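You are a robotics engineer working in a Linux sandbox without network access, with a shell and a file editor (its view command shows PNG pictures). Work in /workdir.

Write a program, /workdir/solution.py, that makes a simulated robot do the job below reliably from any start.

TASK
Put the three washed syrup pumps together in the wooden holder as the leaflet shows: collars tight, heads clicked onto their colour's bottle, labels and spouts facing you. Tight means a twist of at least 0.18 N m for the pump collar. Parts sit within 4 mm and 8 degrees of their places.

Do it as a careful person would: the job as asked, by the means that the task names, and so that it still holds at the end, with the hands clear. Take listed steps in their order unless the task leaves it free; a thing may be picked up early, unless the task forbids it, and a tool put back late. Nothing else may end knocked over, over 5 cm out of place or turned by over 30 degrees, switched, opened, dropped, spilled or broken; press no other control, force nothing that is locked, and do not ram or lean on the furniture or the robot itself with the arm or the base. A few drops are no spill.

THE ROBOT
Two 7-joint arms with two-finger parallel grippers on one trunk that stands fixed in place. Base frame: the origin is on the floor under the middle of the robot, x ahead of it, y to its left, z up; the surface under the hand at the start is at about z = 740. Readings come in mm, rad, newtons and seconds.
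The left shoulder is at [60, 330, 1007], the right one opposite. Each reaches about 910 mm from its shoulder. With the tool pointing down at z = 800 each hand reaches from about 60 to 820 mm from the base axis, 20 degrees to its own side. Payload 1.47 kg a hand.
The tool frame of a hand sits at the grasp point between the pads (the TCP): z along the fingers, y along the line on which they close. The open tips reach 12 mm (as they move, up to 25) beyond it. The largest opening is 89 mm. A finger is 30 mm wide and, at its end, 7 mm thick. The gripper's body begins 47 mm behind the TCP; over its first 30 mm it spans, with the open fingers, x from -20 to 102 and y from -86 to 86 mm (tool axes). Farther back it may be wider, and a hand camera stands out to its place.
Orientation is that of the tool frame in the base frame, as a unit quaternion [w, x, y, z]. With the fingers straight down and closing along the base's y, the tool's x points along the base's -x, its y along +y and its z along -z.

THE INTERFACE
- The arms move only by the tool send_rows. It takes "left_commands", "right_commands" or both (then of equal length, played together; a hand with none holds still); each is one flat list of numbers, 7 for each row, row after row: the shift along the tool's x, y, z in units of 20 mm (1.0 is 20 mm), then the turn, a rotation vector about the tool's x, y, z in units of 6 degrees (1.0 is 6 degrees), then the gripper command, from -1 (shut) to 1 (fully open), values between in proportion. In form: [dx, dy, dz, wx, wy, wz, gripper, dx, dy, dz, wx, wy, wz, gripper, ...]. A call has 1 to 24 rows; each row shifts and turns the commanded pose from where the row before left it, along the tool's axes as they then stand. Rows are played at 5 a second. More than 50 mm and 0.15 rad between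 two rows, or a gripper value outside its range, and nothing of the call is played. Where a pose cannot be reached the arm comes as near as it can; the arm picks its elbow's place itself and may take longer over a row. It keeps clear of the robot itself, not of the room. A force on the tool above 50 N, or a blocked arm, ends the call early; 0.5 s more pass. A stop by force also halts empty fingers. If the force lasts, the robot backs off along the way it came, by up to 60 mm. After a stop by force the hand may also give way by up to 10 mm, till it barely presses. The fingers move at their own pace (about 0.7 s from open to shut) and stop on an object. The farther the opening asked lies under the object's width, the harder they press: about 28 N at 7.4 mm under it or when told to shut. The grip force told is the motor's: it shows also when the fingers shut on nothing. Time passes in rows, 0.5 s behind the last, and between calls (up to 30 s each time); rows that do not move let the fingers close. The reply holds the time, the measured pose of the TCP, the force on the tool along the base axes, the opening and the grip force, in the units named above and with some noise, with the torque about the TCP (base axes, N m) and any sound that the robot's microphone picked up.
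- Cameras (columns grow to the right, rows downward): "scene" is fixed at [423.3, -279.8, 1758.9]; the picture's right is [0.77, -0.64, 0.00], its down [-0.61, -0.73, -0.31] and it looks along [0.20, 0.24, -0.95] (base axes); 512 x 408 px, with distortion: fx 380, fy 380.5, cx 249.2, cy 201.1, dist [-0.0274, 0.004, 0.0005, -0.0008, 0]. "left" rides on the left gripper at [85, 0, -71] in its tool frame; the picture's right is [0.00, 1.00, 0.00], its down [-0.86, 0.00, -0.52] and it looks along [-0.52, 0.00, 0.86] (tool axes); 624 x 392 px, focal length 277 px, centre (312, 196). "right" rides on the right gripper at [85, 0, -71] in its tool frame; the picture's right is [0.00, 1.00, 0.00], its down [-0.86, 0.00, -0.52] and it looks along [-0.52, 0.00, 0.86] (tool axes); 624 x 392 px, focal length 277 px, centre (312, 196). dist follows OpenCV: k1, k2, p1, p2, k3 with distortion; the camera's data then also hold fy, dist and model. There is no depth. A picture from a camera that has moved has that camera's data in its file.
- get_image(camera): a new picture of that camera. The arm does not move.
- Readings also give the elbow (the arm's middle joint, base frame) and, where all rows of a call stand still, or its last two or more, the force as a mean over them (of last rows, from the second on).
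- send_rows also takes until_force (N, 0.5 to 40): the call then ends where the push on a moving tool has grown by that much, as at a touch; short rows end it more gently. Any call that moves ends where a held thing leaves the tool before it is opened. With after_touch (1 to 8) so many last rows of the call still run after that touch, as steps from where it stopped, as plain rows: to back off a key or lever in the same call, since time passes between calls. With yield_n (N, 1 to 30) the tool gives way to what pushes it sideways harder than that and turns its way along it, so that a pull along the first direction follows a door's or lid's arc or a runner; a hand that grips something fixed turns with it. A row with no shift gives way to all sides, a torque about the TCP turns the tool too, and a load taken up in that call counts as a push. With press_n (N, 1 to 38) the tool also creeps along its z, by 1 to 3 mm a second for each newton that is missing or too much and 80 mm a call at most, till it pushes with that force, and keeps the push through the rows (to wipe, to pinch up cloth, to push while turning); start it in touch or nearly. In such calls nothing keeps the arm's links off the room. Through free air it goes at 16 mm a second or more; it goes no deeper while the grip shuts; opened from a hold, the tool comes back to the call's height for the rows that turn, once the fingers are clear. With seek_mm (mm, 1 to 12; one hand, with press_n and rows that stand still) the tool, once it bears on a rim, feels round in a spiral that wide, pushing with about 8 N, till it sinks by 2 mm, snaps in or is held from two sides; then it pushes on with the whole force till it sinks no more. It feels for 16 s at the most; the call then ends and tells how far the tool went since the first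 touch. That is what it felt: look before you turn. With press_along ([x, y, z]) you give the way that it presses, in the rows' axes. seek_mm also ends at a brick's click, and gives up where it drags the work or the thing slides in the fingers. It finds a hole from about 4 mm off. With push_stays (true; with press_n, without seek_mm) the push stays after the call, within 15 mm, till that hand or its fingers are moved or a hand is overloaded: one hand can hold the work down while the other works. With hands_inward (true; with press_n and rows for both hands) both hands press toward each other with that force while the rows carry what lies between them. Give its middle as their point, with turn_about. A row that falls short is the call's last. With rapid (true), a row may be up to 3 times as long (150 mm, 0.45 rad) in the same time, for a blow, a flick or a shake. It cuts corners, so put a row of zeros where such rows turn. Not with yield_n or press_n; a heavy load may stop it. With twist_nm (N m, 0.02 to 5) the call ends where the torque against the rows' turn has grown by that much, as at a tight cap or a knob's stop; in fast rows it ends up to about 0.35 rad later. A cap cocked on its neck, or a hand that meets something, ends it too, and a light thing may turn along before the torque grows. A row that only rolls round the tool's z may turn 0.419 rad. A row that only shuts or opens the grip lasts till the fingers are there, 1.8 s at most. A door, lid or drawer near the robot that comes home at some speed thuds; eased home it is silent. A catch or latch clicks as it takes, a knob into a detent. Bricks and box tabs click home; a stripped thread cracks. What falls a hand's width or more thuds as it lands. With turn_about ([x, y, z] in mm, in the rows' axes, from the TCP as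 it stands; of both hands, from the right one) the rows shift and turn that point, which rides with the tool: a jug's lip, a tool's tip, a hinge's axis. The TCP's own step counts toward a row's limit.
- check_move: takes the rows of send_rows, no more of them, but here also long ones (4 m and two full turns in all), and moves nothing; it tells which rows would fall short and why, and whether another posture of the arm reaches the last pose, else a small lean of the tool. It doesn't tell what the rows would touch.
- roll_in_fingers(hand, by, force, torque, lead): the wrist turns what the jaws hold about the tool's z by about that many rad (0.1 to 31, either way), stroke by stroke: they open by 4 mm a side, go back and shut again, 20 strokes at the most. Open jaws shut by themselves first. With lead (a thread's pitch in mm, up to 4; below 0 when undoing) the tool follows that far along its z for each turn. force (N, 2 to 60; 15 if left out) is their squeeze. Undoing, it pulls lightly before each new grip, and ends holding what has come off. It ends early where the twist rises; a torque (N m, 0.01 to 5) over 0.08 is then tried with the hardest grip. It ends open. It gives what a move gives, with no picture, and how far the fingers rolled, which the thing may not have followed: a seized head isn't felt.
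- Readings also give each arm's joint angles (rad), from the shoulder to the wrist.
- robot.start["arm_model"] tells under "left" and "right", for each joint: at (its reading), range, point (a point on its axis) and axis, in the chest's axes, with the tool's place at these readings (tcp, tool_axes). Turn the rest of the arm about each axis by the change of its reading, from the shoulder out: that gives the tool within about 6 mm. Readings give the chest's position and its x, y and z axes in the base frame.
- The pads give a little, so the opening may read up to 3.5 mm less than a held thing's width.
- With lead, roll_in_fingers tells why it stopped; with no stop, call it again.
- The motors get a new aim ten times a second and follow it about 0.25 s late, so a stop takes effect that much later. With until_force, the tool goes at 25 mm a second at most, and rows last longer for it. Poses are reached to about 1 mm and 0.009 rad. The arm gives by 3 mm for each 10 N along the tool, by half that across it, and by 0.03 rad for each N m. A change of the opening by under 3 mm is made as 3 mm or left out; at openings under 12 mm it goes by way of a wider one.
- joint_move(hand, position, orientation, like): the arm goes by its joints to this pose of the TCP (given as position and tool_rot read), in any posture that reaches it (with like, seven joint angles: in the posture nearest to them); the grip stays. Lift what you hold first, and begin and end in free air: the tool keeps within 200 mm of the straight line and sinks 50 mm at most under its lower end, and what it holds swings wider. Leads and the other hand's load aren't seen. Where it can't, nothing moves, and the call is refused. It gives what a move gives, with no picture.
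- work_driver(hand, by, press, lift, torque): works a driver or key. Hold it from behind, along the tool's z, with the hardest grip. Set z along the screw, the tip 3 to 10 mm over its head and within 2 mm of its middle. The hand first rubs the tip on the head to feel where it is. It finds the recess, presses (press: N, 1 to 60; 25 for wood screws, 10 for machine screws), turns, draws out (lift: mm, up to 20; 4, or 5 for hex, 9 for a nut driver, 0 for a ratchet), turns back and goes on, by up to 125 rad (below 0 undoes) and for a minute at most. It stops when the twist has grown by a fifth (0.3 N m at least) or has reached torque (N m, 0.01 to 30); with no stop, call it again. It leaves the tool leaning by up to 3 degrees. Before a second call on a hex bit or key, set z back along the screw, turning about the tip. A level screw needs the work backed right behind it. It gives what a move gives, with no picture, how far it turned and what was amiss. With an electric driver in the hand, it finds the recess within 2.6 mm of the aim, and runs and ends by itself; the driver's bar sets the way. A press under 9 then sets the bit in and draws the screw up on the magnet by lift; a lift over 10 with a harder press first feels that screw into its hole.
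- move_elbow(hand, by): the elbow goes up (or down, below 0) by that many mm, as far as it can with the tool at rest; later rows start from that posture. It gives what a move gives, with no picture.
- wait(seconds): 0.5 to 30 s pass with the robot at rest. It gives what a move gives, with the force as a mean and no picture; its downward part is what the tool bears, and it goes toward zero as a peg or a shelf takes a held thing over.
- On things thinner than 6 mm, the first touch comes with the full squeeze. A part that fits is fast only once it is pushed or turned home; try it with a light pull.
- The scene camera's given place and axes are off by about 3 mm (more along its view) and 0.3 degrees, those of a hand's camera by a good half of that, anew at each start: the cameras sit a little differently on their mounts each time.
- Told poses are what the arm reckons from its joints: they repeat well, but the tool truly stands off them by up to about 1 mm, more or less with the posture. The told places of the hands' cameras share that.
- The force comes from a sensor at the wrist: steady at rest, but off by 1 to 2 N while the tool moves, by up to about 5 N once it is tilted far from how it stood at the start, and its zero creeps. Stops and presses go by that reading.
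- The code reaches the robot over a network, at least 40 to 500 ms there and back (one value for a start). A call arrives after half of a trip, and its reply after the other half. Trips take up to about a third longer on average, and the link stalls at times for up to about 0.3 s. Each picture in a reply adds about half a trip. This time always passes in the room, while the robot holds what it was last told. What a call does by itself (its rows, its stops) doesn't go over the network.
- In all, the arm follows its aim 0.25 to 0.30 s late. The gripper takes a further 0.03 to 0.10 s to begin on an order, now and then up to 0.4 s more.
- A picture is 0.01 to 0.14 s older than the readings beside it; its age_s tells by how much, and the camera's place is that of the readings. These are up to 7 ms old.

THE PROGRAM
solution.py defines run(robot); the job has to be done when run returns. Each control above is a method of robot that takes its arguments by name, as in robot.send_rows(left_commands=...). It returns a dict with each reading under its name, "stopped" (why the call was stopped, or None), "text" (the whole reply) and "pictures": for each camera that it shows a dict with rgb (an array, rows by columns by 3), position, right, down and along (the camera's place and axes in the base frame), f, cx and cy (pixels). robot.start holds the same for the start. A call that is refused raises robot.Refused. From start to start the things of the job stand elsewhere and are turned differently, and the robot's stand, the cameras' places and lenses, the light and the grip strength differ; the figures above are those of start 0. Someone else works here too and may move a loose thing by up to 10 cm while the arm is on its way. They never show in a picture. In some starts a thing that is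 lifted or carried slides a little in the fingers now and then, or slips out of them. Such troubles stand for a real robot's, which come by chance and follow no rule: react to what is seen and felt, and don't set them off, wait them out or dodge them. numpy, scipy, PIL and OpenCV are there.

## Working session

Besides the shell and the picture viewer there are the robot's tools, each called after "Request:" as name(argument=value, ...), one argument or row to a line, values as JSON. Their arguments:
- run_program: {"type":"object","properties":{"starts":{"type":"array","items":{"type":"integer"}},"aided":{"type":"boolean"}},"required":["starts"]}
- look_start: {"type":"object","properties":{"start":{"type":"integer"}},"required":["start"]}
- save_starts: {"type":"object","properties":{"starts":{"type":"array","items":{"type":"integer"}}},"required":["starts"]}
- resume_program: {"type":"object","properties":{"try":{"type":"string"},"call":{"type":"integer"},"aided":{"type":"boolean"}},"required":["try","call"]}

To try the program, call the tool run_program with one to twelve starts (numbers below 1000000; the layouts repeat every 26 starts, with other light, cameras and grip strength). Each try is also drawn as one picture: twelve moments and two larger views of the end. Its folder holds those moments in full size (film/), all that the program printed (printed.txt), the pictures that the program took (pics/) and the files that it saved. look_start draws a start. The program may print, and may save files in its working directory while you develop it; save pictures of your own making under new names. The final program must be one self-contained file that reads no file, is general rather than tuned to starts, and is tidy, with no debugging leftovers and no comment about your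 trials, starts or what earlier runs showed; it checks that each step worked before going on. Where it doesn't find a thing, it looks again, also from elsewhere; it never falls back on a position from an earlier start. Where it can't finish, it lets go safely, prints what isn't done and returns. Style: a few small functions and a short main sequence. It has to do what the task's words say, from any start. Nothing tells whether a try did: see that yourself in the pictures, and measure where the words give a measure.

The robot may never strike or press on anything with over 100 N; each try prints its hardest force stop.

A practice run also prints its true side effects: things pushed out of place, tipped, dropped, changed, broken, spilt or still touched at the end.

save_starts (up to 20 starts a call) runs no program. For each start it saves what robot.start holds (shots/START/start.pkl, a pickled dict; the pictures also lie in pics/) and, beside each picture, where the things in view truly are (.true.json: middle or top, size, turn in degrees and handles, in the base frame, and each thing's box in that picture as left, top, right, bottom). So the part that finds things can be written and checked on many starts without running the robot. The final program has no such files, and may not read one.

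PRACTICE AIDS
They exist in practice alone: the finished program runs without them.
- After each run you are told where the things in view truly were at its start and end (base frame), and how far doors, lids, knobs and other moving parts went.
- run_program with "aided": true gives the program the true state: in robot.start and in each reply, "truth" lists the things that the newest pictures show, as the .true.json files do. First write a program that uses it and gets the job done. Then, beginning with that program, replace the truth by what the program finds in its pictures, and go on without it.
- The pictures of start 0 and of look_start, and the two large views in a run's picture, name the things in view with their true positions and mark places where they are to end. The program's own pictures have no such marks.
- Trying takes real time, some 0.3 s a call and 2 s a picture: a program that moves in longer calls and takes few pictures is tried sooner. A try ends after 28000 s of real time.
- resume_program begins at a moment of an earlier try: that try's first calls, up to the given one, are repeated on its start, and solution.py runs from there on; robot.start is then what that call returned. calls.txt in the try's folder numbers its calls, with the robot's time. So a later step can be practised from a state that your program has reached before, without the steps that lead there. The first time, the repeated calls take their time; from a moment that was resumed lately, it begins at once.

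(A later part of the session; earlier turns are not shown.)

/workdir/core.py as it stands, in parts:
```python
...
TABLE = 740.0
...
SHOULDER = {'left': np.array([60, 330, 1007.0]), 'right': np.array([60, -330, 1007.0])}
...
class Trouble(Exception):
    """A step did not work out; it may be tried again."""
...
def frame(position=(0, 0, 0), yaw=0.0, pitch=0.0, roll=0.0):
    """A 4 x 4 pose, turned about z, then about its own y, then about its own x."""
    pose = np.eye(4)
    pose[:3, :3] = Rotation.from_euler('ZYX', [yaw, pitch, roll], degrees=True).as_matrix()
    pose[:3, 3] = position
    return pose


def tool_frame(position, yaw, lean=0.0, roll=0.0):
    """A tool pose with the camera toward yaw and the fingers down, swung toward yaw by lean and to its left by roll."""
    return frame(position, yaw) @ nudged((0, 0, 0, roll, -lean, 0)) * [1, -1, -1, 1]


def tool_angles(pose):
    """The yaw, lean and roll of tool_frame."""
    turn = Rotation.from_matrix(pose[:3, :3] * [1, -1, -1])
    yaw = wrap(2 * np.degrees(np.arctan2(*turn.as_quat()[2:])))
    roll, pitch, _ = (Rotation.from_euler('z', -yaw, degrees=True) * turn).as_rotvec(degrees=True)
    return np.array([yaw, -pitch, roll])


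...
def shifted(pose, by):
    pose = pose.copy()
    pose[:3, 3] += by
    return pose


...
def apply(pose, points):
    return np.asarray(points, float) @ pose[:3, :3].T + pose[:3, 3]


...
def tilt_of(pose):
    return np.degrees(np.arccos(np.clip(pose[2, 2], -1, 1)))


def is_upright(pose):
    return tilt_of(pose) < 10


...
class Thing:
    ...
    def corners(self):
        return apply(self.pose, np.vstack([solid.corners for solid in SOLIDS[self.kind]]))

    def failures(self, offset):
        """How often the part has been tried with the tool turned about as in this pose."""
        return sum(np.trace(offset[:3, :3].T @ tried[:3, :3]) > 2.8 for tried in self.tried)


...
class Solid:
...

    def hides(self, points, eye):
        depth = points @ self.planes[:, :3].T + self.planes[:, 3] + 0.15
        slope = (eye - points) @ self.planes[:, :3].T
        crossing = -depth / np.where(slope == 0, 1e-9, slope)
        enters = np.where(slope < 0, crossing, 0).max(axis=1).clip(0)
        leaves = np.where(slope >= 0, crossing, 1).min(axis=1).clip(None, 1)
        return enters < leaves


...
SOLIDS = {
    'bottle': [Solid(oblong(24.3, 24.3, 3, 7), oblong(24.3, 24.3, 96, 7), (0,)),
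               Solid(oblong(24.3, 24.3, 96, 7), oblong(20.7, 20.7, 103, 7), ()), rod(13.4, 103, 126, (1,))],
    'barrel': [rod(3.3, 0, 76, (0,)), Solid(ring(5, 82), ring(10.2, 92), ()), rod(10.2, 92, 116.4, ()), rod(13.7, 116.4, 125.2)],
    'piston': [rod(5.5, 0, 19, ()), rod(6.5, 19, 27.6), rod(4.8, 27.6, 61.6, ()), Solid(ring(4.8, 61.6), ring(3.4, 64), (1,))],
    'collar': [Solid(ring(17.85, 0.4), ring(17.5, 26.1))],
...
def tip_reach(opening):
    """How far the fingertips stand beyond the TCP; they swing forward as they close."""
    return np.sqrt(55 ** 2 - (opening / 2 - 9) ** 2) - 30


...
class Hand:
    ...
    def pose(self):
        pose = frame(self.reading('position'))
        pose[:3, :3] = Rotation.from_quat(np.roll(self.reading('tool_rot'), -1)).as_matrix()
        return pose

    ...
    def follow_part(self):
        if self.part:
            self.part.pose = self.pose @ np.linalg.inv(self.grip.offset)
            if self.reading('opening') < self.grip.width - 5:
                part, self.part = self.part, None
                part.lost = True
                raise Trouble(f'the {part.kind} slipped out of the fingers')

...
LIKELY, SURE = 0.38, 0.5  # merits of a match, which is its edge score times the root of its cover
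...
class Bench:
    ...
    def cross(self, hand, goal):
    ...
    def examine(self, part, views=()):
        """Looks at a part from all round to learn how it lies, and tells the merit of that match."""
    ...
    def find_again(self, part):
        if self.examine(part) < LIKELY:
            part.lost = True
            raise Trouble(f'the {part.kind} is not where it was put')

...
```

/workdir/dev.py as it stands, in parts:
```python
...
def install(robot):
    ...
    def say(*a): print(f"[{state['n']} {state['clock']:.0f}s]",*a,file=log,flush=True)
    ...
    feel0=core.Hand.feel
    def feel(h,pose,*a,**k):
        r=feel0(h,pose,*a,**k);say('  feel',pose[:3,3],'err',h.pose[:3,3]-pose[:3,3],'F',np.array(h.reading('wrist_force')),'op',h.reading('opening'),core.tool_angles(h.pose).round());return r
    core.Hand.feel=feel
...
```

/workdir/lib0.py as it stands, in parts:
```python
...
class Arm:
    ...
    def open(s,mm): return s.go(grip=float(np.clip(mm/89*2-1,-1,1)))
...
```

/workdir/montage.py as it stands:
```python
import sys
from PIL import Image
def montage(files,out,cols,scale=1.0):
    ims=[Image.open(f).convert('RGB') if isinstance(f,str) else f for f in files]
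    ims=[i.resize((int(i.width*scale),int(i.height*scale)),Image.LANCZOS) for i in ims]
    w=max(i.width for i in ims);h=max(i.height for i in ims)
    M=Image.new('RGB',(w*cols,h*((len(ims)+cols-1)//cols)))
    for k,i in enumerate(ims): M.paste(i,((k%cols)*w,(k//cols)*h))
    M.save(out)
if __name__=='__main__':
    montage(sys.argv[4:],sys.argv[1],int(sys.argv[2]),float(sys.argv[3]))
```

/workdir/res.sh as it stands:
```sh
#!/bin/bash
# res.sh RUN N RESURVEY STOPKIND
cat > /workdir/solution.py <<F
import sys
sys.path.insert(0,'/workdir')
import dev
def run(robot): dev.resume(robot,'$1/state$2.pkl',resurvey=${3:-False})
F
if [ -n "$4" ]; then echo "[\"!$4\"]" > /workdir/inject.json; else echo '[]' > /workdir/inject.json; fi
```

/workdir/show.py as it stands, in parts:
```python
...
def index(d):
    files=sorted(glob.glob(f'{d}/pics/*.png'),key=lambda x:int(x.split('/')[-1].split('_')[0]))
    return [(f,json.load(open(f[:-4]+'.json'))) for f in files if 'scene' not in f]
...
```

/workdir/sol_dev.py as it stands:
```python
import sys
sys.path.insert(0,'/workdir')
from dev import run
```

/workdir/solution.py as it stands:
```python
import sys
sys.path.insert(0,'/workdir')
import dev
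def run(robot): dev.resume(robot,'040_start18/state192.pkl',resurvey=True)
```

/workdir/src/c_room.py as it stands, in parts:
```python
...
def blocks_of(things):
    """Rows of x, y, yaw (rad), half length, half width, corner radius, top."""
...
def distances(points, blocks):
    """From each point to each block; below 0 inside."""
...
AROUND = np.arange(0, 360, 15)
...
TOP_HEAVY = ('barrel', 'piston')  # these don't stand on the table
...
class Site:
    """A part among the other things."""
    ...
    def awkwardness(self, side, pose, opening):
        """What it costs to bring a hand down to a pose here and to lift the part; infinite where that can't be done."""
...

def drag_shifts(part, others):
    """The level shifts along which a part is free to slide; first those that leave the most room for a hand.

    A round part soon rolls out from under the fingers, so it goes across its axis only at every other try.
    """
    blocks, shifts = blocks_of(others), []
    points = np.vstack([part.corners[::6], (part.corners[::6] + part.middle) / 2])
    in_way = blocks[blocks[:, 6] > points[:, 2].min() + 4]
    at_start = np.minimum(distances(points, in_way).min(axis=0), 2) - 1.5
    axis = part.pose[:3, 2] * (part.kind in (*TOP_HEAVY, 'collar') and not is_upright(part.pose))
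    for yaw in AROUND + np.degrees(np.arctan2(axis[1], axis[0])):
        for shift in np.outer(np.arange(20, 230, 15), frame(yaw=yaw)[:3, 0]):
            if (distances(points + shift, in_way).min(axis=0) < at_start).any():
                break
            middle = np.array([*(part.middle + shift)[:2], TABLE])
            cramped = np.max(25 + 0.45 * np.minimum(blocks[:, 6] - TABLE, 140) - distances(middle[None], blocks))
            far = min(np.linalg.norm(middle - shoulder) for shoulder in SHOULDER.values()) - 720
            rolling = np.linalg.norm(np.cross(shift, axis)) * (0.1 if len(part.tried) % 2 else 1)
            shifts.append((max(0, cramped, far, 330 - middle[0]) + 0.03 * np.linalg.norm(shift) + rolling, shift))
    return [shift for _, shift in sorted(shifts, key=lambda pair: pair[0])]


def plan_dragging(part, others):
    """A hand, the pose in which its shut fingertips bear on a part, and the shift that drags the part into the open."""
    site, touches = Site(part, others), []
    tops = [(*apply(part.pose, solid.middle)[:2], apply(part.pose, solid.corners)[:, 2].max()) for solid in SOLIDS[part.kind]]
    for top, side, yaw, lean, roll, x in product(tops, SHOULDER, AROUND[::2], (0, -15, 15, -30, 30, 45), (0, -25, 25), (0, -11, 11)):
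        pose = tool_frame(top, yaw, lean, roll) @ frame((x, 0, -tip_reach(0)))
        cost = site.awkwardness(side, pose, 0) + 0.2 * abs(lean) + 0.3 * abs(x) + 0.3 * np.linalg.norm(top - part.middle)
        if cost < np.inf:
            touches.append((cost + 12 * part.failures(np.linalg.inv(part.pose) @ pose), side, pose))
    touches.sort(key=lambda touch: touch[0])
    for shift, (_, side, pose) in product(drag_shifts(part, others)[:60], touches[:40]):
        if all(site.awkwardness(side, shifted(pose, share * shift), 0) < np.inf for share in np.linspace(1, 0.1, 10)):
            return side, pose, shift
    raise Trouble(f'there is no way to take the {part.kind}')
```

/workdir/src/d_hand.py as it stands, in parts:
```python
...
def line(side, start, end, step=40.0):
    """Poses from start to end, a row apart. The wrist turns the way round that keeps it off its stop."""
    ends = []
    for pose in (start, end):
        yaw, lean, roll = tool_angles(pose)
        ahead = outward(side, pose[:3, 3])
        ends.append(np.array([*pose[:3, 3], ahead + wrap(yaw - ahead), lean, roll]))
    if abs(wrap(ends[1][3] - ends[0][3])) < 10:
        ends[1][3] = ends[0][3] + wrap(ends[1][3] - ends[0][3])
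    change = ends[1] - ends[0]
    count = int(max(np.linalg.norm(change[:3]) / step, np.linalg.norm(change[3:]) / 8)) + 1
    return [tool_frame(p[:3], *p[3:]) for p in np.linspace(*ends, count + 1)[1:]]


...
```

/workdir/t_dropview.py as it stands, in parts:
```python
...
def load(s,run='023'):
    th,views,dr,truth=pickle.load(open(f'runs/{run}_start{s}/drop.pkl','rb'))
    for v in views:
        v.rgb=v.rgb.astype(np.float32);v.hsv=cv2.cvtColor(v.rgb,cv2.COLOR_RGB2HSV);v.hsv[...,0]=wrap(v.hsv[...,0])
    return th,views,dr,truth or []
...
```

```bash
cd /workdir && grep -E 's\] (drag|take|hand_over|insert|inspect)|examine#|TROUBLE|feel.*op 0|press' runs/052_start18/log.txt | cut -c1-140 | head -36; ls runs/052_start18/film
```

```text
[38 468s]   examine#370 barrel guess [ 575.  -255.3  781.2] -> [ 574.7 -255.5  781.1] merit 0.77 edge 0.79 tilt 82 views 7
[38 468s] drag barrel:None@[ 636.  -263.7  772.1]
[48 512s]   feel [ 497.3 -247.9  811.8] err [-0.1 -0.2  9. ] F [-0.1 -0.3  0.5] op 0.0 [-0. 29.  0.]
[49 513s]   press [ 497.5 -249.1  820.4] F [-1.   1.   5.5]
[50 515s]   press [ 505.2 -249.3  820.4] F [-3.6  0.4  7.7]
[51 516s]   press [ 516.6 -245.7  822.2] F [-3.6 -1.2  6.4]
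[65 541s]   examine#410 barrel guess [ 595.6 -253.2  781. ] -> [ 591.9 -256.8  778.4] merit 0.24 edge 0.78 tilt 76 views 4
[65 541s] TROUBLE the barrel is not where it was put
[109 654s]   examine#828 barrel guess [ 591.7 -256.5  778. ] -> [ 591.8 -256.9  778.1] merit 0.75 edge 0.78 tilt 76 views 7
[109 654s] take barrel:None@[ 660.6 -354.6  753.8] grip(right,w27,o47,c2)
[117 684s] insert yellow
[128 705s] inspect barrel:None@[ 548.7 -110.   761.4] yellow
[130 707s] take barrel:None@[ 649.3 -305.7  753.7] grip(right,w27,o47,c1)
[136 718s] insert red
[147 738s] inspect barrel:None@[ 548.  -200.7  760.3] red
[149 739s] drag barrel:None@[ 651.5 -267.2  762.7]
[155 759s]   feel [ 629.4 -242.7  790.1] err [ 0.1 -0.8 -0.9] F [-0.1  0.1 -0.2] op 0.0 [ 31. -30. -25.]
[156 760s]   press [ 629.3 -243.6  784.7] F [-0.3  0.   0. ]
[168 780s]   examine#900 barrel guess [ 592.1 -257.1  777.9] -> [ 648.8 -285.   802.5] merit 0.22 edge 0.36 tilt 0 views 4
[168 780s] TROUBLE the barrel is not where it was put
[209 885s]   examine#1324 barrel guess [ 600.2 -256.9  776. ] -> [ 599.9 -257.1  775. ] merit 0.76 edge 0.79 tilt 70 views 7
[209 885s] drag barrel:None@[ 657.7 -266.7  753.4]
[218 916s]   feel [ 628.6 -246.8  793.6] err [-1.2 -0.4 -1. ] F [-0.2 -0.1 -0.4] op 0.0 [ 30. -30. -25.]
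[219 918s]   press [ 628.1 -246.5  787.8] F [-0.1 -0.2 -0.6]
[231 938s]   examine#1384 barrel guess [ 600.7 -257.3  775. ] -> [ 600.6 -257.1  775.8] merit 0.30 edge 0.82 tilt 71 views 4
[231 938s] TROUBLE the barrel is not where it was put
[272 1042s]   examine#1820 barrel guess [ 599.6 -257.6  775.3] -> [ 599.5 -257.6  774.9] merit 0.79 edge 0.81 tilt 70 views 7
[272 1042s] drag barrel:None@[ 657.  -268.5  753.2]
[278 1072s]   feel [ 628.  -247.6  793.5] err [-0.3 -1.1 -1.2] F [ 0.   0.1 -0.6] op 0.0 [ 30. -30. -25.]
[279 1073s]   press [ 627.6 -248.6  787.3] F [ 0.2  0.1 -0.4]
[291 1093s]   examine#1880 barrel guess [ 600.2 -257.7  774.9] -> [ 599.3 -257.6  774.6] merit 0.29 edge 0.81 tilt 70 views 4
[291 1093s] TROUBLE the barrel is not where it was put
[332 1198s]   examine#2298 barrel guess [ 599.4 -257.5  774.8] -> [ 599.5 -257.6  775.1] merit 0.79 edge 0.82 tilt 70 views 7
[332 1198s] drag barrel:None@[ 657.2 -268.7  753.6]
[341 1231s]   feel [ 628.  -247.6  793.7] err [-0.7 -1.  -1.1] F [ 0.3  0.1 -0.5] op 0.0 [ 30. -30. -25.]
[342 1233s]   press [ 627.6 -248.2  787.3] F [ 0.2  0.  -0.7]
00_0s.png
01_39s.png
02_119s.png
03_184s.png
04_258s.png
05_358s.png
06_584s.png
07_837s.png
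08_1032s.png
09_1215s.png
10_1509s.png
11_1691s.png
```

```bash
cd /workdir && export OMP_NUM_THREADS=1; python show.py 052_start18 370aw 1384aw
```

```text
(no output)
```

View /workdir/v/a.png

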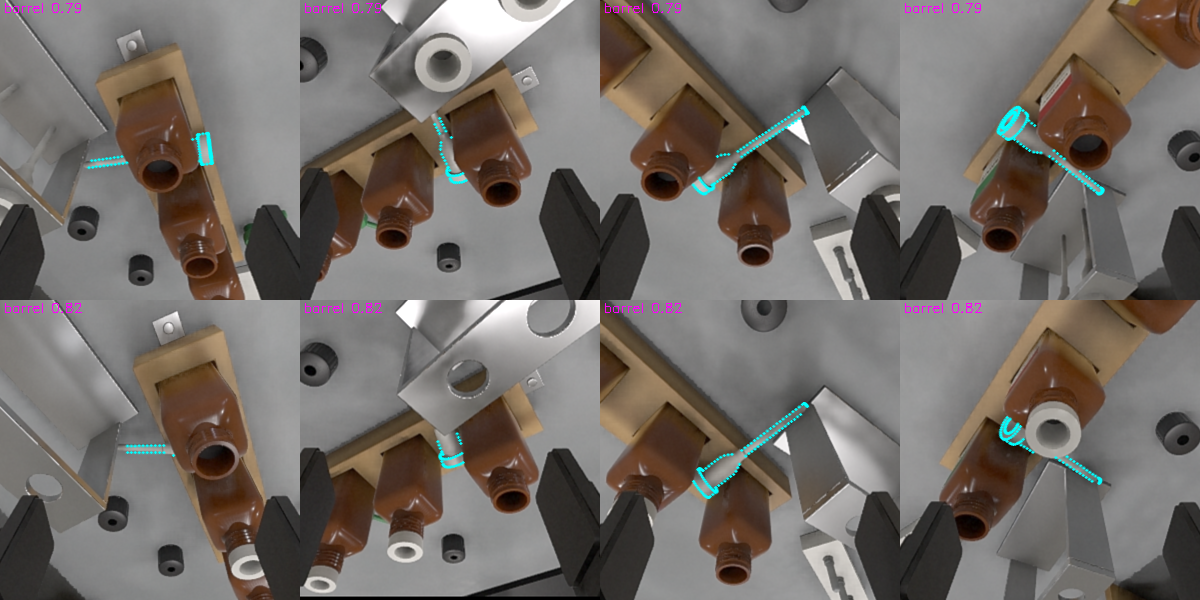

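```bash
cd /workdir && python - <<'E'
def sub(f,a,b):
    s=open(f).read();assert s.count(a)==1,(f,a,s.count(a));open(f,'w').write(s.replace(a,b))
sub('src/c_room.py','''    in_way = blocks[blocks[:, 6] > points[:, 2].min() + 4]
''','''    bearing = (distances(points * [1, 1, 0], blocks).min(axis=0) < -5) & (blocks[:, 6] < points[:, 2].max())
    in_way = blocks[(blocks[:, 6] > points[:, 2].min() + 4) & ~bearing]
''')
sub('src/c_room.py','''    tops = [(*apply(part.pose, solid.middle)[:2], apply(part.pose, solid.corners)[:, 2].max()) for solid in SOLIDS[part.kind]]
''','''    tops = [apply(part.pose, solid.surface_toward(part.pose[2, :3])) for solid in SOLIDS[part.kind]]
''')
sub('src/b_shapes.py','''    def hides(self''','''    def surface_toward(self, way):
        """The point at which a ray from the middle leaves the body."""
        depth, slope = self.planes @ [*self.middle, 1], self.planes[:, :3] @ way
        return self.middle + way / np.max(-slope / depth)

    def hides(self''')
sub('src/g_bench.py','''        if self.examine(part) < LIKELY:
''','''        if self.examine(part) < LIKELY and part.score < 0.75:
''')
E
./build.sh; export OMP_NUM_THREADS=1 OPENBLAS_NUM_THREADS=1 && python t_drag.py real; cat > t_tmp.py <<'E'
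import pickle,sys,glob
from core import *
np.set_printoptions(precision=0,suppress=True,linewidth=200)
for f in sorted(glob.glob('runs/052_start18/state*.pkl'),key=lambda f:int(f.split('state')[1][:-4]))[1:8]:
  things,holder,*_=pickle.load(open(f,'rb'));[t.tried.clear() for t in things]
  for t in [t for t in things if t.kind in TOP_HEAVY and not is_upright(t.pose)]:
    O=[o for o in things if o is not t]
    try: side,pose,shift=plan_dragging(t,O);print(f,t.middle,side,pose[:3,3],tool_angles(pose),shift)
    except Trouble: print(f,'none')
E
python t_tmp.py
```

```text
040_start13/state892.pkl piston [ 505. -211.  746.] [  1. -10.  -0.] left [ 487. -202.  774.] [-180.  -15.    0.] [-22. 184.   0.] grips then 20 3.0s
040_start14/state730.pkl piston [501. -73. 746.] [ 0. 10. -0.] left [484. -95. 773.] [-180.  -15.    0.] [-5. 19.  0.] grips then 0 4.2s
040_start17/state859.pkl barrel [ 713. -260.  750.] [ 9. -4.  1.] right [ 694. -245.  774.] [ 60. -15.   0.] [-14.  32.   0.] grips then 12 1.9s
040_start18/state407.pkl barrel [ 581. -263.  750.] NONE 43
040_start23/state729.pkl piston [ 567. -103.  777.] [-1.  5. -9.] left [ 547. -107.  805.] [ 0. 30.  0.] [-31.  16.   0.] grips then 703 2.9s
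414 collar [865. 207. 754.] [ 0.  0. 10.] left [847. 221. 780.] [120. -30. -25.] [-150.   40.    0.] grips then 340 0.5s
real 6 cases 5 planned 4 then grip
runs/052_start18/state38.pkl [ 575. -255.  781.] left [ 496. -248.  819.] [ 0. 30.  0.] [-124.   17.    0.]
runs/052_start18/state65.pkl [ 592. -257.  778.] right [ 519. -247.  827.] [ 0. 15.  0.] [-138.   24.    0.]
runs/052_start18/state109.pkl [ 592. -257.  778.] right [ 519. -247.  827.] [ 0. 15.  0.] [-138.   24.    0.]
runs/052_start18/state130.pkl [ 592. -257.  778.] right [ 519. -247.  827.] [ 0. 15.  0.] [-138.   24.    0.]
runs/052_start18/state149.pkl [ 592. -257.  778.] right [ 519. -247.  827.] [ 0. 15.  0.] [-138.   24.    0.]
runs/052_start18/state209.pkl [ 600. -257.  775.] left [ 529. -248.  825.] [ 0. 45.  0.] [-153.   25.    0.]
```

Request:
resume_program(
  try="040_start18",
  call=192,
)

```text
start 18: the program ran to its end; ended at 1484 s after 460 calls; force stops 0; side effects: none; picture: runs/053_start18/film.png
truly, at the start (base frame, mm): vanilla pump bottle middle [637.0, 272.0, 803.0], turned 123.0 degrees; pump barrel middle [652.0, -305.0, 816.0], turned -79.0 degrees; pump piston middle [552.0, -459.0, 776.0], turned -107.0 degrees; cherry pump bottle middle [727.0, 17.0, 803.0], turned -104.0 degrees; pump barrel middle [661.0, -354.0, 816.0], turned -79.0 degrees; pump piston middle [538.0, -507.0, 776.0], turned -107.0 degrees; mint pump bottle middle [857.0, 86.0, 803.0], turned -74.0 degrees; pump barrel middle [670.0, -403.0, 816.0], turned -79.0 degrees; pump piston middle [524.0, -555.0, 776.0], turned -107.0 degrees; pump collar middle [686.0, -176.0, 753.0], turned -10.0 degrees; yellow pump head middle [559.0, 207.0, 752.0], turned -1.0 degrees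; pump collar middle [652.0, -65.0, 753.0], turned 131.0 degrees; red pump head middle [479.0, 159.0, 752.0], turned -13.0 degrees; pump collar middle [348.0, -135.0, 753.0], turned 151.0 degrees; green pump head middle [475.0, -87.0, 752.0], turned -61.0 degrees; peg board middle [530.0, 80.0, 756.0], turned -90.0 degrees
truly, at the end (base frame, mm): vanilla pump bottle middle [550.0, -111.0, 807.0], turned -90.0 degrees; pump barrel middle [551.0, -200.0, 816.0], turned 3.0 degrees; pump piston middle [552.0, -459.0, 776.0], turned -107.0 degrees; cherry pump bottle middle [550.0, -199.0, 807.0], turned -90.0 degrees; pump barrel middle [551.0, -289.0, 816.0], turned -76.0 degrees; pump piston middle [538.0, -507.0, 776.0], turned -107.0 degrees; mint pump bottle middle [551.0, -290.0, 807.0], turned -90.0 degrees; pump barrel middle [551.0, -110.0, 816.0], turned -13.0 degrees; pump piston middle [524.0, -555.0, 776.0], turned -107.0 degrees; pump collar middle [686.0, -176.0, 753.0], turned -10.0 degrees; yellow pump head middle [559.0, 207.0, 752.0], turned -1.0 degrees; pump collar middle [652.0, -65.0, 753.0], turned 131.0 degrees; red pump head middle [479.0, 159.0, 752.0], turned -13.0 degrees; pump collar middle [348.0, -135.0, 753.0], turned 151.0 degrees; green pump head middle [475.0, -87.0, 752.0], turned -61.0 degrees; drying stand middle [661.0, -355.0, 805.0], turned -79.0 degrees
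Setback: the barrel is not where it was put.
Setback: the barrel is not where it was put.
Setback: the fingers met something on their way to the barrel.
Setback: the fingers met something on their way to the barrel.
EXC SystemError('stop')
```

```bash
cd /workdir && grep -E 's\] (drag|take|hand_over|insert|inspect)|examine#|TROUBLE|feel.*op 0|press' runs/053_start18/log.txt | cut -c1-140 | head -46; ./res.sh 040_start23 504 True collar
```

```text
[38 468s]   examine#350 barrel guess [ 574.8 -255.5  780.8] -> [ 574.6 -255.5  781. ] merit 0.78 edge 0.81 tilt 82 views 7
[38 468s] drag barrel:None@[ 635.9 -263.8  771.8]
[50 512s]   feel [ 497.  -248.6  810.9] err [ 0.7 -0.9  9.9] F [-0.3  0.   1.2] op 0.0 [ 0. 30.  0.]
[51 514s]   press [ 497.8 -250.7  820.7] F [-1.   0.   6.4]
[52 515s]   press [ 485.8 -246.7  815.3] F [ 0.1 -0.1  0.2]
[65 538s]   examine#390 barrel guess [ 575.8 -255.7  780.9] -> [ 576.8 -257.5  781.5] merit 0.21 edge 0.81 tilt 81 views 4
[65 538s] drag barrel:None@[ 638.3 -263.7  772.1]
[76 579s]   feel [ 502.1 -241.9  812.3] err [-1.7  0.2  8.2] F [-0.1 -0.1  0.2] op 0.0 [-29.  30.  -0.]
[77 580s]   press [ 500.5 -242.5  820.4] F [-1.2  0.9  5.3]
[78 581s]   press [ 488.9 -240.   811.5] F [ 0.2 -0.3 -0.1]
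[92 606s]   examine#432 barrel guess [ 578.  -257.6  781.4] -> [ 578.1 -256.9  780.9] merit 0.22 edge 0.81 tilt 81 views 4
[92 606s] drag barrel:None@[ 639.3 -264.8  771.2]
[101 634s]   feel [ 503.  -238.8  811.4] err [-1.   0.2  8.3] F [-0.3 -0.3  0.1] op 0.0 [150. -30.   0.]
[102 635s]   press [ 502.5 -236.8  819. ] F [-3.9  0.8 10. ]
[103 636s]   press [ 490.  -239.2  813.5] F [-0.1 -0.2  0.2]
[116 660s]   examine#472 barrel guess [ 578.8 -256.8  780.9] -> [ 656.3 -282.6  820.5] merit 0.23 edge 0.42 tilt 22 views 4
[116 660s] TROUBLE the barrel is not where it was put
[160 768s]   examine#872 barrel guess [ 583.6 -256.   780.2] -> [ 583.4 -256.1  780. ] merit 0.74 edge 0.77 tilt 80 views 7
[160 768s] drag barrel:None@[ 644.7 -261.   768.8]
[169 808s]   feel [ 508.6 -242.4  812.3] err [-0.6 -0.3  8.5] F [-0.2 -0.1  0.3] op 0.0 [-29.  30.  -0.]
[170 809s]   press [ 507.9 -243.1  820.4] F [-0.6  0.7  4.6]
[171 810s]   press [ 495.8 -241.3  812. ] F [ 0.  -0.1  0.1]
[185 836s]   examine#916 barrel guess [ 584.6 -256.2  779.9] -> [ 588.2 -255.6  779.4] merit 0.18 edge 0.80 tilt 78 views 4
[185 836s] drag barrel:None@[ 648.8 -264.   766.4]
[191 862s]   feel [ 524.7 -248.5  821. ] err [ 0.5 -0.6  6.5] F [-0.1 -0.7  0.7] op 0.0 [ 1. 15.  0.]
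[192 863s]   press [ 525.6 -248.9  827.5] F [-2.3 -1.5  7.5]
[193 864s]   press [ 515.  -247.6  825.6] F [ 0.7 -1.   3.7]
[194 866s]   press [ 501.1 -245.7  823.2] F [ 0.  -0.4  2.8]
[209 892s]   examine#962 barrel guess [ 575.9 -254.3  779.3] -> [ 633.6 -284.6  825.3] merit 0.25 edge 0.46 tilt 27 views 4
[209 892s] TROUBLE the barrel is not where it was put
[250 996s]   examine#1414 barrel guess [ 602.  -251.9  774.6] -> [ 602.2 -252.   774.8] merit 0.78 edge 0.80 tilt 70 views 7
[250 996s] take barrel:None@[ 660.9 -254.6  753.3] grip(right,w6.6,o17.6,c56)
[257 1025s] TROUBLE the fingers met something on their way to the barrel
[299 1123s]   examine#1885 barrel guess [ 602.  -251.9  774.2] -> [ 602.3 -252.3  774.9] merit 0.77 edge 0.79 tilt 70 views 7
[299 1123s] take barrel:None@[ 661.  -254.7  753.5] grip(right,w6.6,o17.6,c56)
[308 1157s] TROUBLE the fingers met something on their way to the barrel
[351 1256s]   examine#2340 barrel guess [ 602.1 -251.9  774.9] -> [ 602.9 -251.7  776. ] merit 0.78 edge 0.80 tilt 71 views 7
[351 1256s] take barrel:None@[ 662.  -253.7  755.7] grip(right,w6.6,o17.6,c55)
[386 1344s]   examine#2417 barrel guess [381.3  74.8 753.6] -> [383.2  73.9 749.1] merit 0.52 edge 0.74 tilt 86 views 4
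[386 1344s] take barrel:None@[445.2  68.3 744.7] grip(left,w20.5,o40.5,c2)
[394 1370s] hand_over
[406 1393s] insert yellow
[416 1412s] inspect barrel:None@[ 547.6 -110.9  762.1] yellow
[418 1413s] take barrel:None@[ 651.7 -305.9  753.7] grip(right,w27,o47,c2)
[427 1427s] insert red
[438 1450s] inspect barrel:None@[ 549.7 -201.2  760.4] red
```

Request:
resume_program(
  try="040_start23",
  call=504,
)

```text
start 23: the program ran to its end; ended at 1709 s after 296 calls; force stops 0; side effects: none; picture: runs/054_start23/film.png
truly, at the start (base frame, mm): vanilla pump bottle middle [764.0, 136.0, 803.0], turned 39.0 degrees; pump barrel middle [711.0, -245.0, 816.0], turned -74.0 degrees; pump piston middle [559.0, -462.0, 776.0], turned -79.0 degrees; cherry pump bottle middle [664.0, 151.0, 803.0], turned -63.0 degrees; pump barrel middle [725.0, -293.0, 816.0], turned -74.0 degrees; pump piston middle [569.0, -511.0, 776.0], turned -79.0 degrees; mint pump bottle middle [758.0, 264.0, 803.0], turned 10.0 degrees; pump barrel middle [738.0, -341.0, 816.0], turned -74.0 degrees; pump piston middle [578.0, -560.0, 776.0], turned -79.0 degrees; pump collar middle [664.0, -19.0, 753.0], turned 167.0 degrees; yellow pump head middle [826.0, -109.0, 752.0], turned -169.0 degrees; pump collar middle [369.0, -117.0, 753.0], turned 74.0 degrees; red pump head middle [741.0, 38.0, 752.0], turned -153.0 degrees; pump collar middle [740.0, -148.0, 753.0], turned 123.0 degrees; green pump head middle [533.0, -151.0, 752.0], turned 16.0 degrees; peg board middle [580.0, 80.0, 756.0], turned -90.0 degrees
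truly, at the end (base frame, mm): vanilla pump bottle middle [600.0, -109.0, 807.0], turned -90.0 degrees; pump barrel middle [600.0, -290.0, 816.0], turned -76.0 degrees; pump piston middle [599.0, -290.0, 881.0], turned -60.0 degrees; cherry pump bottle middle [600.0, -200.0, 807.0], turned -91.0 degrees; pump barrel middle [600.0, -200.0, 816.0], turned -11.0 degrees; pump piston middle [600.0, -200.0, 881.0], turned -40.0 degrees; mint pump bottle middle [600.0, -290.0, 807.0], turned -90.0 degrees; pump barrel middle [601.0, -109.0, 816.0], turned -30.0 degrees; pump piston middle [600.0, -109.0, 881.0], turned -121.0 degrees; pump collar middle [664.0, -19.0, 753.0], turned 167.0 degrees; yellow pump head middle [445.0, -35.0, 752.0], turned -143.0 degrees; pump collar middle [369.0, -117.0, 753.0], turned 74.0 degrees; red pump head middle [741.0, 38.0, 752.0], turned -153.0 degrees; pump collar middle [740.0, -148.0, 753.0], turned 123.0 degrees; green pump head middle [454.0, -239.0, 752.0], turned -1.0 degrees; drying stand middle [725.0, -293.0, 805.0], turned -74.0 degrees
Setback: the fingers missed the piston.
Setback: the piston is not where it was.
Setback: the piston is not where it was.
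EXC SystemError('stop')
```

```bash
cd /workdir && grep -E 's\] (drag|take|hand_over|insert|inspect)|examine#|TROUBLE|feel.*op 0|press' runs/054_start23/log.txt | cut -c1-140 | head -40
```

```text
[38 1038s]   examine#285 piston guess [ 738.1 -234.8  907. ] -> [ 731.4 -219.   853.6] merit 0.31 edge 0.39 tilt 34 views 4
[50 1068s]   examine#324 piston guess [567.4 -88.3 783.4] -> [566.9 -87.9 783. ] merit 0.58 edge 0.69 tilt 94 views 7
[50 1068s] take piston:None@[ 568.5 -119.8  785.3] grip(left,w10,o30,c20)
[62 1106s] TROUBLE the fingers missed the piston
[100 1202s]   examine#694 piston guess [517.3 -77.6 745.9] -> [517.3 -78.4 746.3] merit 0.59 edge 0.66 tilt 93 views 7
[100 1202s] take piston:None@[ 509.7 -109.4  747.7] grip(left,w13,o24,c42)
[107 1244s] TROUBLE the piston is not where it was
[144 1339s]   examine#1046 piston guess [517.3 -78.4 745.9] -> [517.6 -78.4 746.4] merit 0.58 edge 0.64 tilt 93 views 7
[144 1339s] take piston:None@[ 509.8 -109.4  748. ] grip(left,w13,o24,c42)
[154 1388s] TROUBLE the piston is not where it was
[192 1485s]   examine#1347 piston guess [518.3 -80.6 746.3] -> [518.  -78.4 747.1] merit 0.60 edge 0.66 tilt 92 views 7
[192 1485s] take piston:None@[ 510.3 -109.4  747.4] grip(right,w10,o30,c19)
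[221 1579s]   examine#1428 piston guess [428.1 104.3 746.4] -> [427.3 100.7 744.4] merit 0.45 edge 0.51 tilt 92 views 4
[221 1579s] take piston:None@[395.4 100.5 747.3] grip(left,w13,o33,c12)
[231 1611s] hand_over
[247 1641s] insert yellow
[257 1654s] inspect piston:None@[ 600.1 -107.3  852. ] yellow
[259 1656s] take piston:None@[ 568.1 -509.6  743.6] grip(right,w10,o30,c1)
[267 1670s] insert red
[277 1684s] inspect piston:None@[ 599.8 -200.   851.6] red
[279 1685s] take piston:None@[ 558.8 -460.4  743.7] grip(right,w10,o30,c0)
[287 1697s] insert green
[294 1707s] inspect piston:None@[ 598.9 -289.4  852.5] green
```

```bash
cd /workdir && ./res.sh 033_start414 425 False head; python - <<'E'
import pickle,core
print(len(pickle.load(open('runs/033_start414/state425.pkl','rb'))))
E
```

```text
7
```

Request:
resume_program(
  try="033_start414",
  call=425,
)

```text
start 414: the program ran to its end; ended at 1300 s after 151 calls; force stops 0; side effects: none; picture: runs/055_start414/film.png
truly, at the start (base frame, mm): vanilla pump bottle middle [683.0, 227.0, 803.0], turned 66.0 degrees; pump barrel middle [704.0, -117.0, 816.0], turned -100.0 degrees; pump piston middle [412.0, -251.0, 776.0], turned -57.0 degrees; cherry pump bottle middle [662.0, 70.0, 803.0], turned -152.0 degrees; pump barrel middle [695.0, -166.0, 816.0], turned -100.0 degrees; pump piston middle [439.0, -292.0, 776.0], turned -57.0 degrees; mint pump bottle middle [753.0, -11.0, 803.0], turned -106.0 degrees; pump barrel middle [686.0, -215.0, 816.0], turned -100.0 degrees; pump piston middle [467.0, -334.0, 776.0], turned -57.0 degrees; pump collar middle [603.0, 229.0, 753.0], turned 17.0 degrees; yellow pump head middle [473.0, 97.0, 752.0], turned -83.0 degrees; pump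 collar middle [426.0, 19.0, 753.0], turned -164.0 degrees; red pump head middle [674.0, 362.0, 752.0], turned -71.0 degrees; pump collar middle [832.0, 245.0, 753.0], turned -105.0 degrees; green pump head middle [444.0, -58.0, 752.0], turned -143.0 degrees; peg board middle [530.0, 230.0, 756.0], turned -90.0 degrees
truly, at the end (base frame, mm): vanilla pump bottle middle [550.0, 40.0, 807.0], turned -88.0 degrees; pump barrel middle [550.0, -140.0, 816.0], turned -97.0 degrees; pump piston middle [550.0, -140.0, 881.0], turned -40.0 degrees; cherry pump bottle middle [550.0, -50.0, 807.0], turned -88.0 degrees; pump piston middle [550.0, -50.0, 881.0], turned -22.0 degrees; mint pump bottle middle [550.0, -140.0, 807.0], turned -90.0 degrees; pump piston middle [550.0, 40.0, 881.0], turned -2.0 degrees; pump collar middle [550.0, 40.0, 868.0], turned -8.0 degrees; yellow pump head middle [473.0, 97.0, 752.0], turned -83.0 degrees; pump collar middle [550.0, -50.0, 868.0], turned 147.0 degrees; red pump head middle [674.0, 362.0, 752.0], turned -71.0 degrees; pump collar middle [892.0, 196.0, 753.0], turned -95.0 degrees; green pump head middle [444.0, -58.0, 752.0], turned -143.0 degrees; piston holder middle [439.0, -292.0, 752.0], turned -57.0 degrees; drying stand middle [695.0, -166.0, 805.0], turned -100.0 degrees
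Setback: row 3 steps farther than a row can; nothing moved.
Setback: there is no way to take the collar.
EXC SystemError('drags')
```

```bash
cd /workdir && grep -E 's\] (drag|take|hand_over|insert|inspect)|examine#|TROUBLE|feel.*op 0|press|Error' runs/055_start414/log.txt | cut -c1-140 | head -40
```

```text
[0 0s] drag collar:None@[864.6 206.6 740. ]
[11 943s]   feel [846.5 218.2 771.6] err [ 0.7 -1.6 22. ] F [ 0.  -0.7 -0.1] op 0.0 [120. -30. -25.]
[12 944s]   press [848.1 216.4 792.9] F [-1.6 -0.8  5. ]
[13 946s]   press [835.4 223.1 789.7] F [-1.3  1.4  3.6]
[25 982s]   examine#78 collar guess [864.5 204.1 753.5] -> [870.  204.  753.1] merit 0.75 edge 0.79 tilt 1 views 2
[25 982s] drag collar:None@[870. 204. 740.]
[31 1004s]   feel [860.2 220.8 773.3] err [ 1.4 -1.7 20.9] F [ 0.3 -1.1  1. ] op 0.0 [-30.  45. -25.]
[32 1005s]   press [861.9 219.5 793.7] F [ 0.5 -1.1  4. ]
[33 1007s]   press [850.9 224.1 794.3] F [0.  0.7 5.6]
[34 1009s]   press [836.7 223.5 789.1] F [ 0.  -0.7  1.8]
[40 1025s]   examine#156 collar guess [858.4 207.6 753.6] -> [877.7 208.  753.4] merit 0.80 edge 0.82 tilt 1 views 2
[40 1025s] drag collar:None@[877.7 208.  740. ]
[46 1046s]   feel [860.5 227.3 765.8] err [ 0.9 -1.5 27.2] F [-0.1 -0.8 -0.7] op 0.0 [-30.  45. -25.]
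[52 1064s]   examine#234 collar guess [877.9 208.6 753.6] -> [879.2 207.3 752.9] merit 0.81 edge 0.85 tilt 1 views 2
[52 1064s] drag collar:None@[879.2 207.3 740. ]
[80 1114s] drag collar:None@[878.4 206.8 740. ]
[87 1140s]   feel [860.9 219.2 771.6] err [ 2.2 -2.8 22.9] F [-0.3 -1.2 -0.5] op 0.0 [120. -30. -25.]
[88 1141s]   press [862.7 216.4 792.7] F [-0.6 -0.9  3.7]
[89 1142s]   press [852.4 223.2 790.4] F [-0.8  1.2  4. ]
[101 1179s]   examine#318 collar guess [879.  205.  753.5] -> [884.9 201.3 752.8] merit 0.80 edge 0.85 tilt 1 views 2
[101 1179s] drag collar:None@[884.9 201.3 740. ]
[108 1211s]   feel [866.6 212.8 771.6] err [ 1.4  0.3 21. ] F [-0.3 -1.2  0.2] op 0.0 [120. -30. -25.]
[109 1212s]   press [868.1 212.6 791.9] F [-0.9 -1.2  4.4]
[110 1214s]   press [856.5 217.7 790.2] F [-1.9  0.2  4.4]
[111 1215s]   press [846.1 218.1 784.6] F [-0.7  0.4  1.3]
[122 1252s]   examine#396 collar guess [873.7 201.6 753.5] -> [892.8 198.  753.1] merit 0.69 edge 0.76 tilt 1 views 2
[122 1252s] drag collar:None@[892.8 198.  740. ]
[122 1252s] TROUBLE there is no way to take the collar
    if state['drags']>7: raise SystemError('drags')
SystemError: drags
```

```bash
cd /workdir && python - <<'E'
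def sub(f,a,b):
    s=open(f).read();assert s.count(a)==1,(f,a,s.count(a));open(f,'w').write(s.replace(a,b))
sub('src/d_hand.py','np.linalg.norm(change[3:]) / 8))','np.linalg.norm(change[3:]) / 7))')
s=open('src/c_room.py').read()
i=s.index('def drag_shifts');s=s[:i]+'''def rolling_axis(part):
    """The axis of a round part that lies on its side; zero for any other."""
    return part.pose[:3, 2] * (part.kind in (*TOP_HEAVY, 'collar') and 45 < tilt_of(part.pose) < 135)


def drag_shifts(part, others):
    """The level shifts along which a part is free to slide; first those that leave the most room for a hand.

    A round part soon rolls out from under the fingers, so it goes across its axis only at every other try.
    """
    blocks, axis, shifts = blocks_of(others), rolling_axis(part), []
    points = np.vstack([part.corners[::6], (part.corners[::6] + part.middle) / 2])
    bearing = (distances(points * [1, 1, 0], blocks).min(axis=0) < -5) & (blocks[:, 6] < points[:, 2].max())
    in_way = blocks[(blocks[:, 6] > points[:, 2].min() + 4) & ~bearing]
    at_start = np.minimum(distances(points, in_way).min(axis=0), 2) - 1.5
    for yaw in AROUND + np.degrees(np.arctan2(axis[1], axis[0])):
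        for shift in np.outer(np.arange(20, 230, 15), frame(yaw=yaw)[:3, 0]):
            if (distances(points + shift, in_way).min(axis=0) < at_start).any():
                break
            middle = np.array([*(part.middle + shift)[:2], TABLE])
            cramped = np.max(25 + 0.45 * np.minimum(blocks[:, 6] - TABLE, 140) - distances(middle[None], blocks))
            far = min(np.linalg.norm(middle - shoulder) for shoulder in SHOULDER.values()) - 720
            rolling = np.linalg.norm(np.cross(shift, axis)) * (0.1 if len(part.tried) % 2 else 1)
            shifts.append((max(0, cramped, far, 330 - middle[0]) + 0.03 * np.linalg.norm(shift) + rolling, shift))
    return [shift for _, shift in sorted(shifts, key=lambda pair: pair[0])]


def touches(part):
    """Poses in which shut fingers bear on a part, and a cost: with their lowest corner, or with their tips across a round part."""
    axis = rolling_axis(part)
    for solid, yaw, lean, roll in product(SOLIDS[part.kind], AROUND[::2], (0, -15, 15, -30, 30, 45), (0, -25, 25)):
        top = apply(part.pose, solid.surface_toward(part.pose[2, :3]))
        pose = tool_frame(top, yaw, lean, roll)
        corner = np.sign(pose[2, :2].round(3)) * (13, 5)
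        for x in (0, -11, 11) if axis.any() and abs(axis @ pose[:3, 0]) < 0.35 else corner[:1]:
            cost = 0.2 * abs(lean) + 0.3 * abs(x) + 0.3 * np.linalg.norm(top - part.middle)
            yield pose @ frame((x, corner[1], -tip_reach(0))), cost


def plan_dragging(part, others):
    """A hand, the pose in which its shut fingertips bear on a part, and the shift that drags the part into the open."""
    site, choices = Site(part, others), []
    for (pose, cost), side in product(touches(part), SHOULDER):
        if (cost := cost + site.awkwardness(side, pose, 0)) < np.inf:
            choices.append((cost + 12 * part.failures(np.linalg.inv(part.pose) @ pose), side, pose))
    choices.sort(key=lambda choice: choice[0])
    for shift, (_, side, pose) in product(drag_shifts(part, others)[:60], choices[:40]):
        if all(site.awkwardness(side, shifted(pose, share * shift), 0) < np.inf for share in np.linspace(1, 0.1, 10)):
            return side, pose, shift
    raise Trouble(f'there is no way to take the {part.kind}')
'''
open('src/c_room.py','w').write(s)
E
./build.sh; export OMP_NUM_THREADS=1 OPENBLAS_NUM_THREADS=1 && python t_drag.py real; python t_tmp.py | head -2
```

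```text
040_start13/state892.pkl piston [ 505. -211.  746.] [  1. -10.  -0.] left [ 487. -202.  774.] [-180.  -15.    0.] [-22. 184.   0.] grips then 20 1.4s
040_start14/state730.pkl piston [501. -73. 746.] [ 0. 10. -0.] left [484. -95. 773.] [-180.  -15.    0.] [-5. 19.  0.] grips then 0 1.6s
040_start17/state859.pkl barrel [ 713. -260.  750.] [ 9. -4.  1.] right [ 694. -245.  774.] [ 60. -15.   0.] [-14.  32.   0.] grips then 12 0.8s
040_start18/state407.pkl barrel [ 581. -263.  750.] NONE 43
040_start23/state729.pkl piston [ 567. -103.  777.] NONE 143
414 collar [865. 207. 754.] [ 0.  0. 10.] left [861. 217. 792.] [-30.  45. -25.] [-150.   40.    0.] grips then 340 0.2s
real 6 cases 4 planned 3 then grip
runs/052_start18/state38.pkl [ 575. -255.  781.] right [ 518. -248.  827.] [ 0. -0.  0.] [-124.   17.    0.]
runs/052_start18/state65.pkl [ 592. -257.  778.] right [ 542. -247.  834.] [ 0. 15.  0.] [-138.   24.    0.]
```

Request:
resume_program(
  try="033_start414",
  call=425,
)

```text
start 414: the program ran to its end; ended at 1188 s after 85 calls; force stops 0; side effects: none; picture: runs/056_start414/film.png
truly, at the start (base frame, mm): vanilla pump bottle middle [683.0, 227.0, 803.0], turned 66.0 degrees; pump barrel middle [704.0, -117.0, 816.0], turned -100.0 degrees; pump piston middle [412.0, -251.0, 776.0], turned -57.0 degrees; cherry pump bottle middle [662.0, 70.0, 803.0], turned -152.0 degrees; pump barrel middle [695.0, -166.0, 816.0], turned -100.0 degrees; pump piston middle [439.0, -292.0, 776.0], turned -57.0 degrees; mint pump bottle middle [753.0, -11.0, 803.0], turned -106.0 degrees; pump barrel middle [686.0, -215.0, 816.0], turned -100.0 degrees; pump piston middle [467.0, -334.0, 776.0], turned -57.0 degrees; pump collar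 middle [603.0, 229.0, 753.0], turned 17.0 degrees; yellow pump head middle [473.0, 97.0, 752.0], turned -83.0 degrees; pump collar middle [426.0, 19.0, 753.0], turned -164.0 degrees; red pump head middle [674.0, 362.0, 752.0], turned -71.0 degrees; pump collar middle [832.0, 245.0, 753.0], turned -105.0 degrees; green pump head middle [444.0, -58.0, 752.0], turned -143.0 degrees; peg board middle [530.0, 230.0, 756.0], turned -90.0 degrees
truly, at the end (base frame, mm): vanilla pump bottle middle [550.0, 40.0, 807.0], turned -88.0 degrees; pump piston middle [550.0, -140.0, 881.0], turned -38.0 degrees; cherry pump bottle middle [550.0, -50.0, 807.0], turned -88.0 degrees; pump piston middle [550.0, -50.0, 881.0], turned -22.0 degrees; mint pump bottle middle [550.0, -140.0, 807.0], turned -90.0 degrees; pump piston middle [550.0, 40.0, 881.0], turned -2.0 degrees; pump collar middle [550.0, 40.0, 868.0], turned -8.0 degrees; yellow pump head middle [473.0, 97.0, 752.0], turned -83.0 degrees; pump collar middle [550.0, -50.0, 868.0], turned 147.0 degrees; red pump head middle [674.0, 362.0, 752.0], turned -71.0 degrees; pump collar middle [550.0, -140.0, 868.0], turned -172.0 degrees; green pump head middle [444.0, -58.0, 752.0], turned -143.0 degrees; drying stand middle [695.0, -166.0, 805.0], turned -100.0 degrees; piston holder middle [439.0, -292.0, 752.0], turned -57.0 degrees; leaflet middle [919.0, -50.0, 973.0], turned -90.0 degrees; peg board middle [530.0, 230.0, 756.0], turned -90.0 degrees
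EXC SystemError('stop')
```

```bash
cd /workdir && grep -E 's\] (drag|take|hand_over|insert|inspect)|examine#|TROUBLE|feel.*op 0|press|Error' runs/056_start414/log.txt | cut -c1-140 | head -40
```

```text
[0 0s] drag collar:None@[864.6 206.6 740. ]
[11 941s]   feel [861.3 216.7 784.1] err [ 1.6 -1.7  7.9] F [ 0.4 -0.7 -0.3] op 0.0 [-30.  45. -24.]
[12 942s]   press [863.4 215.3 791. ] F [-0.4 -0.6  4.2]
[13 944s]   press [852.4 218.4 790.9] F [ 0.2 -0.6  6. ]
[14 946s]   press [840.1 220.1 790.9] F [ 2.  -0.5  5.7]
[15 947s]   press [828.9 224.5 790.8] F [ 1.8 -1.   5.5]
[16 949s]   press [815.9 227.5 791. ] F [ 1.6 -0.9  6.1]
[17 951s]   press [805.4 230.3 791. ] F [ 1.7 -1.   5.8]
[18 952s]   press [794.  233.3 791.1] F [ 1.4 -1.1  6.5]
[19 954s]   press [782.  236.2 791.1] F [ 0.9 -1.1  6. ]
[20 956s]   press [770.6 239.5 791.3] F [ 2.2 -1.2  5.8]
[21 957s]   press [758.8 242.9 791.2] F [ 1.2 -0.8  5.2]
[22 959s]   press [748.  246.  791.2] F [ 1.5 -0.9  5.9]
[23 961s]   press [736.1 248.8 791. ] F [ 1.7 -1.2  4.7]
[24 962s]   press [724.5 252.4 791. ] F [ 2.  -1.   5.4]
[25 964s]   press [713.4 255.8 791.2] F [ 2.  -0.8  5.4]
[39 1012s]   examine#78 collar guess [715.2 246.9 753.6] -> [717.7 249.4 754.6] merit 0.71 edge 0.71 tilt 2 views 4
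[39 1012s] take collar:None@[717.7 249.4 740. ] grip(left,w35.5,o55.5,c1)
[55 1056s] take collar:None@[405.6 199.5 740. ] grip(right,w35.5,o55.5,c0)
[67 1077s] insert green
[83 1186s] inspect collar:None@[ 549.1 -140.1  864.2] green
    if p.kind==stop[0]: raise SystemError('stop')
SystemError: stop
```

```bash
cd /workdir && python - <<'E'
s=open('dev.py').read()
a="""    def feel(h,pose,*a,**k):
"""
b=a+"""        if h.part and '@'+h.part.kind in todo and sys._getframe(1).f_code.co_name=='insert' and rng.random()<0.3:
            todo.remove('@'+h.part.kind);say('INJECT drop at seat',h.part.kind,h.part.pose[:3,3])
            h.robot.send_rows(**{h.side+'_commands':[0,0,0,0,0,0,2*(h.grip.width+8)/89-1]*2})
            h.reply=h.robot.send_rows(**{h.side+'_commands':[0,0,0,0,0,0,-1]});h.follow_part()
"""
assert a in s
open('dev.py','w').write(s.replace(a,b))
E
cp sol_dev.py solution.py; echo '["@bottle","@barrel","@barrel","@piston","@piston","@collar","@head","@head"]' > inject.json
```

```text
(no output)
```

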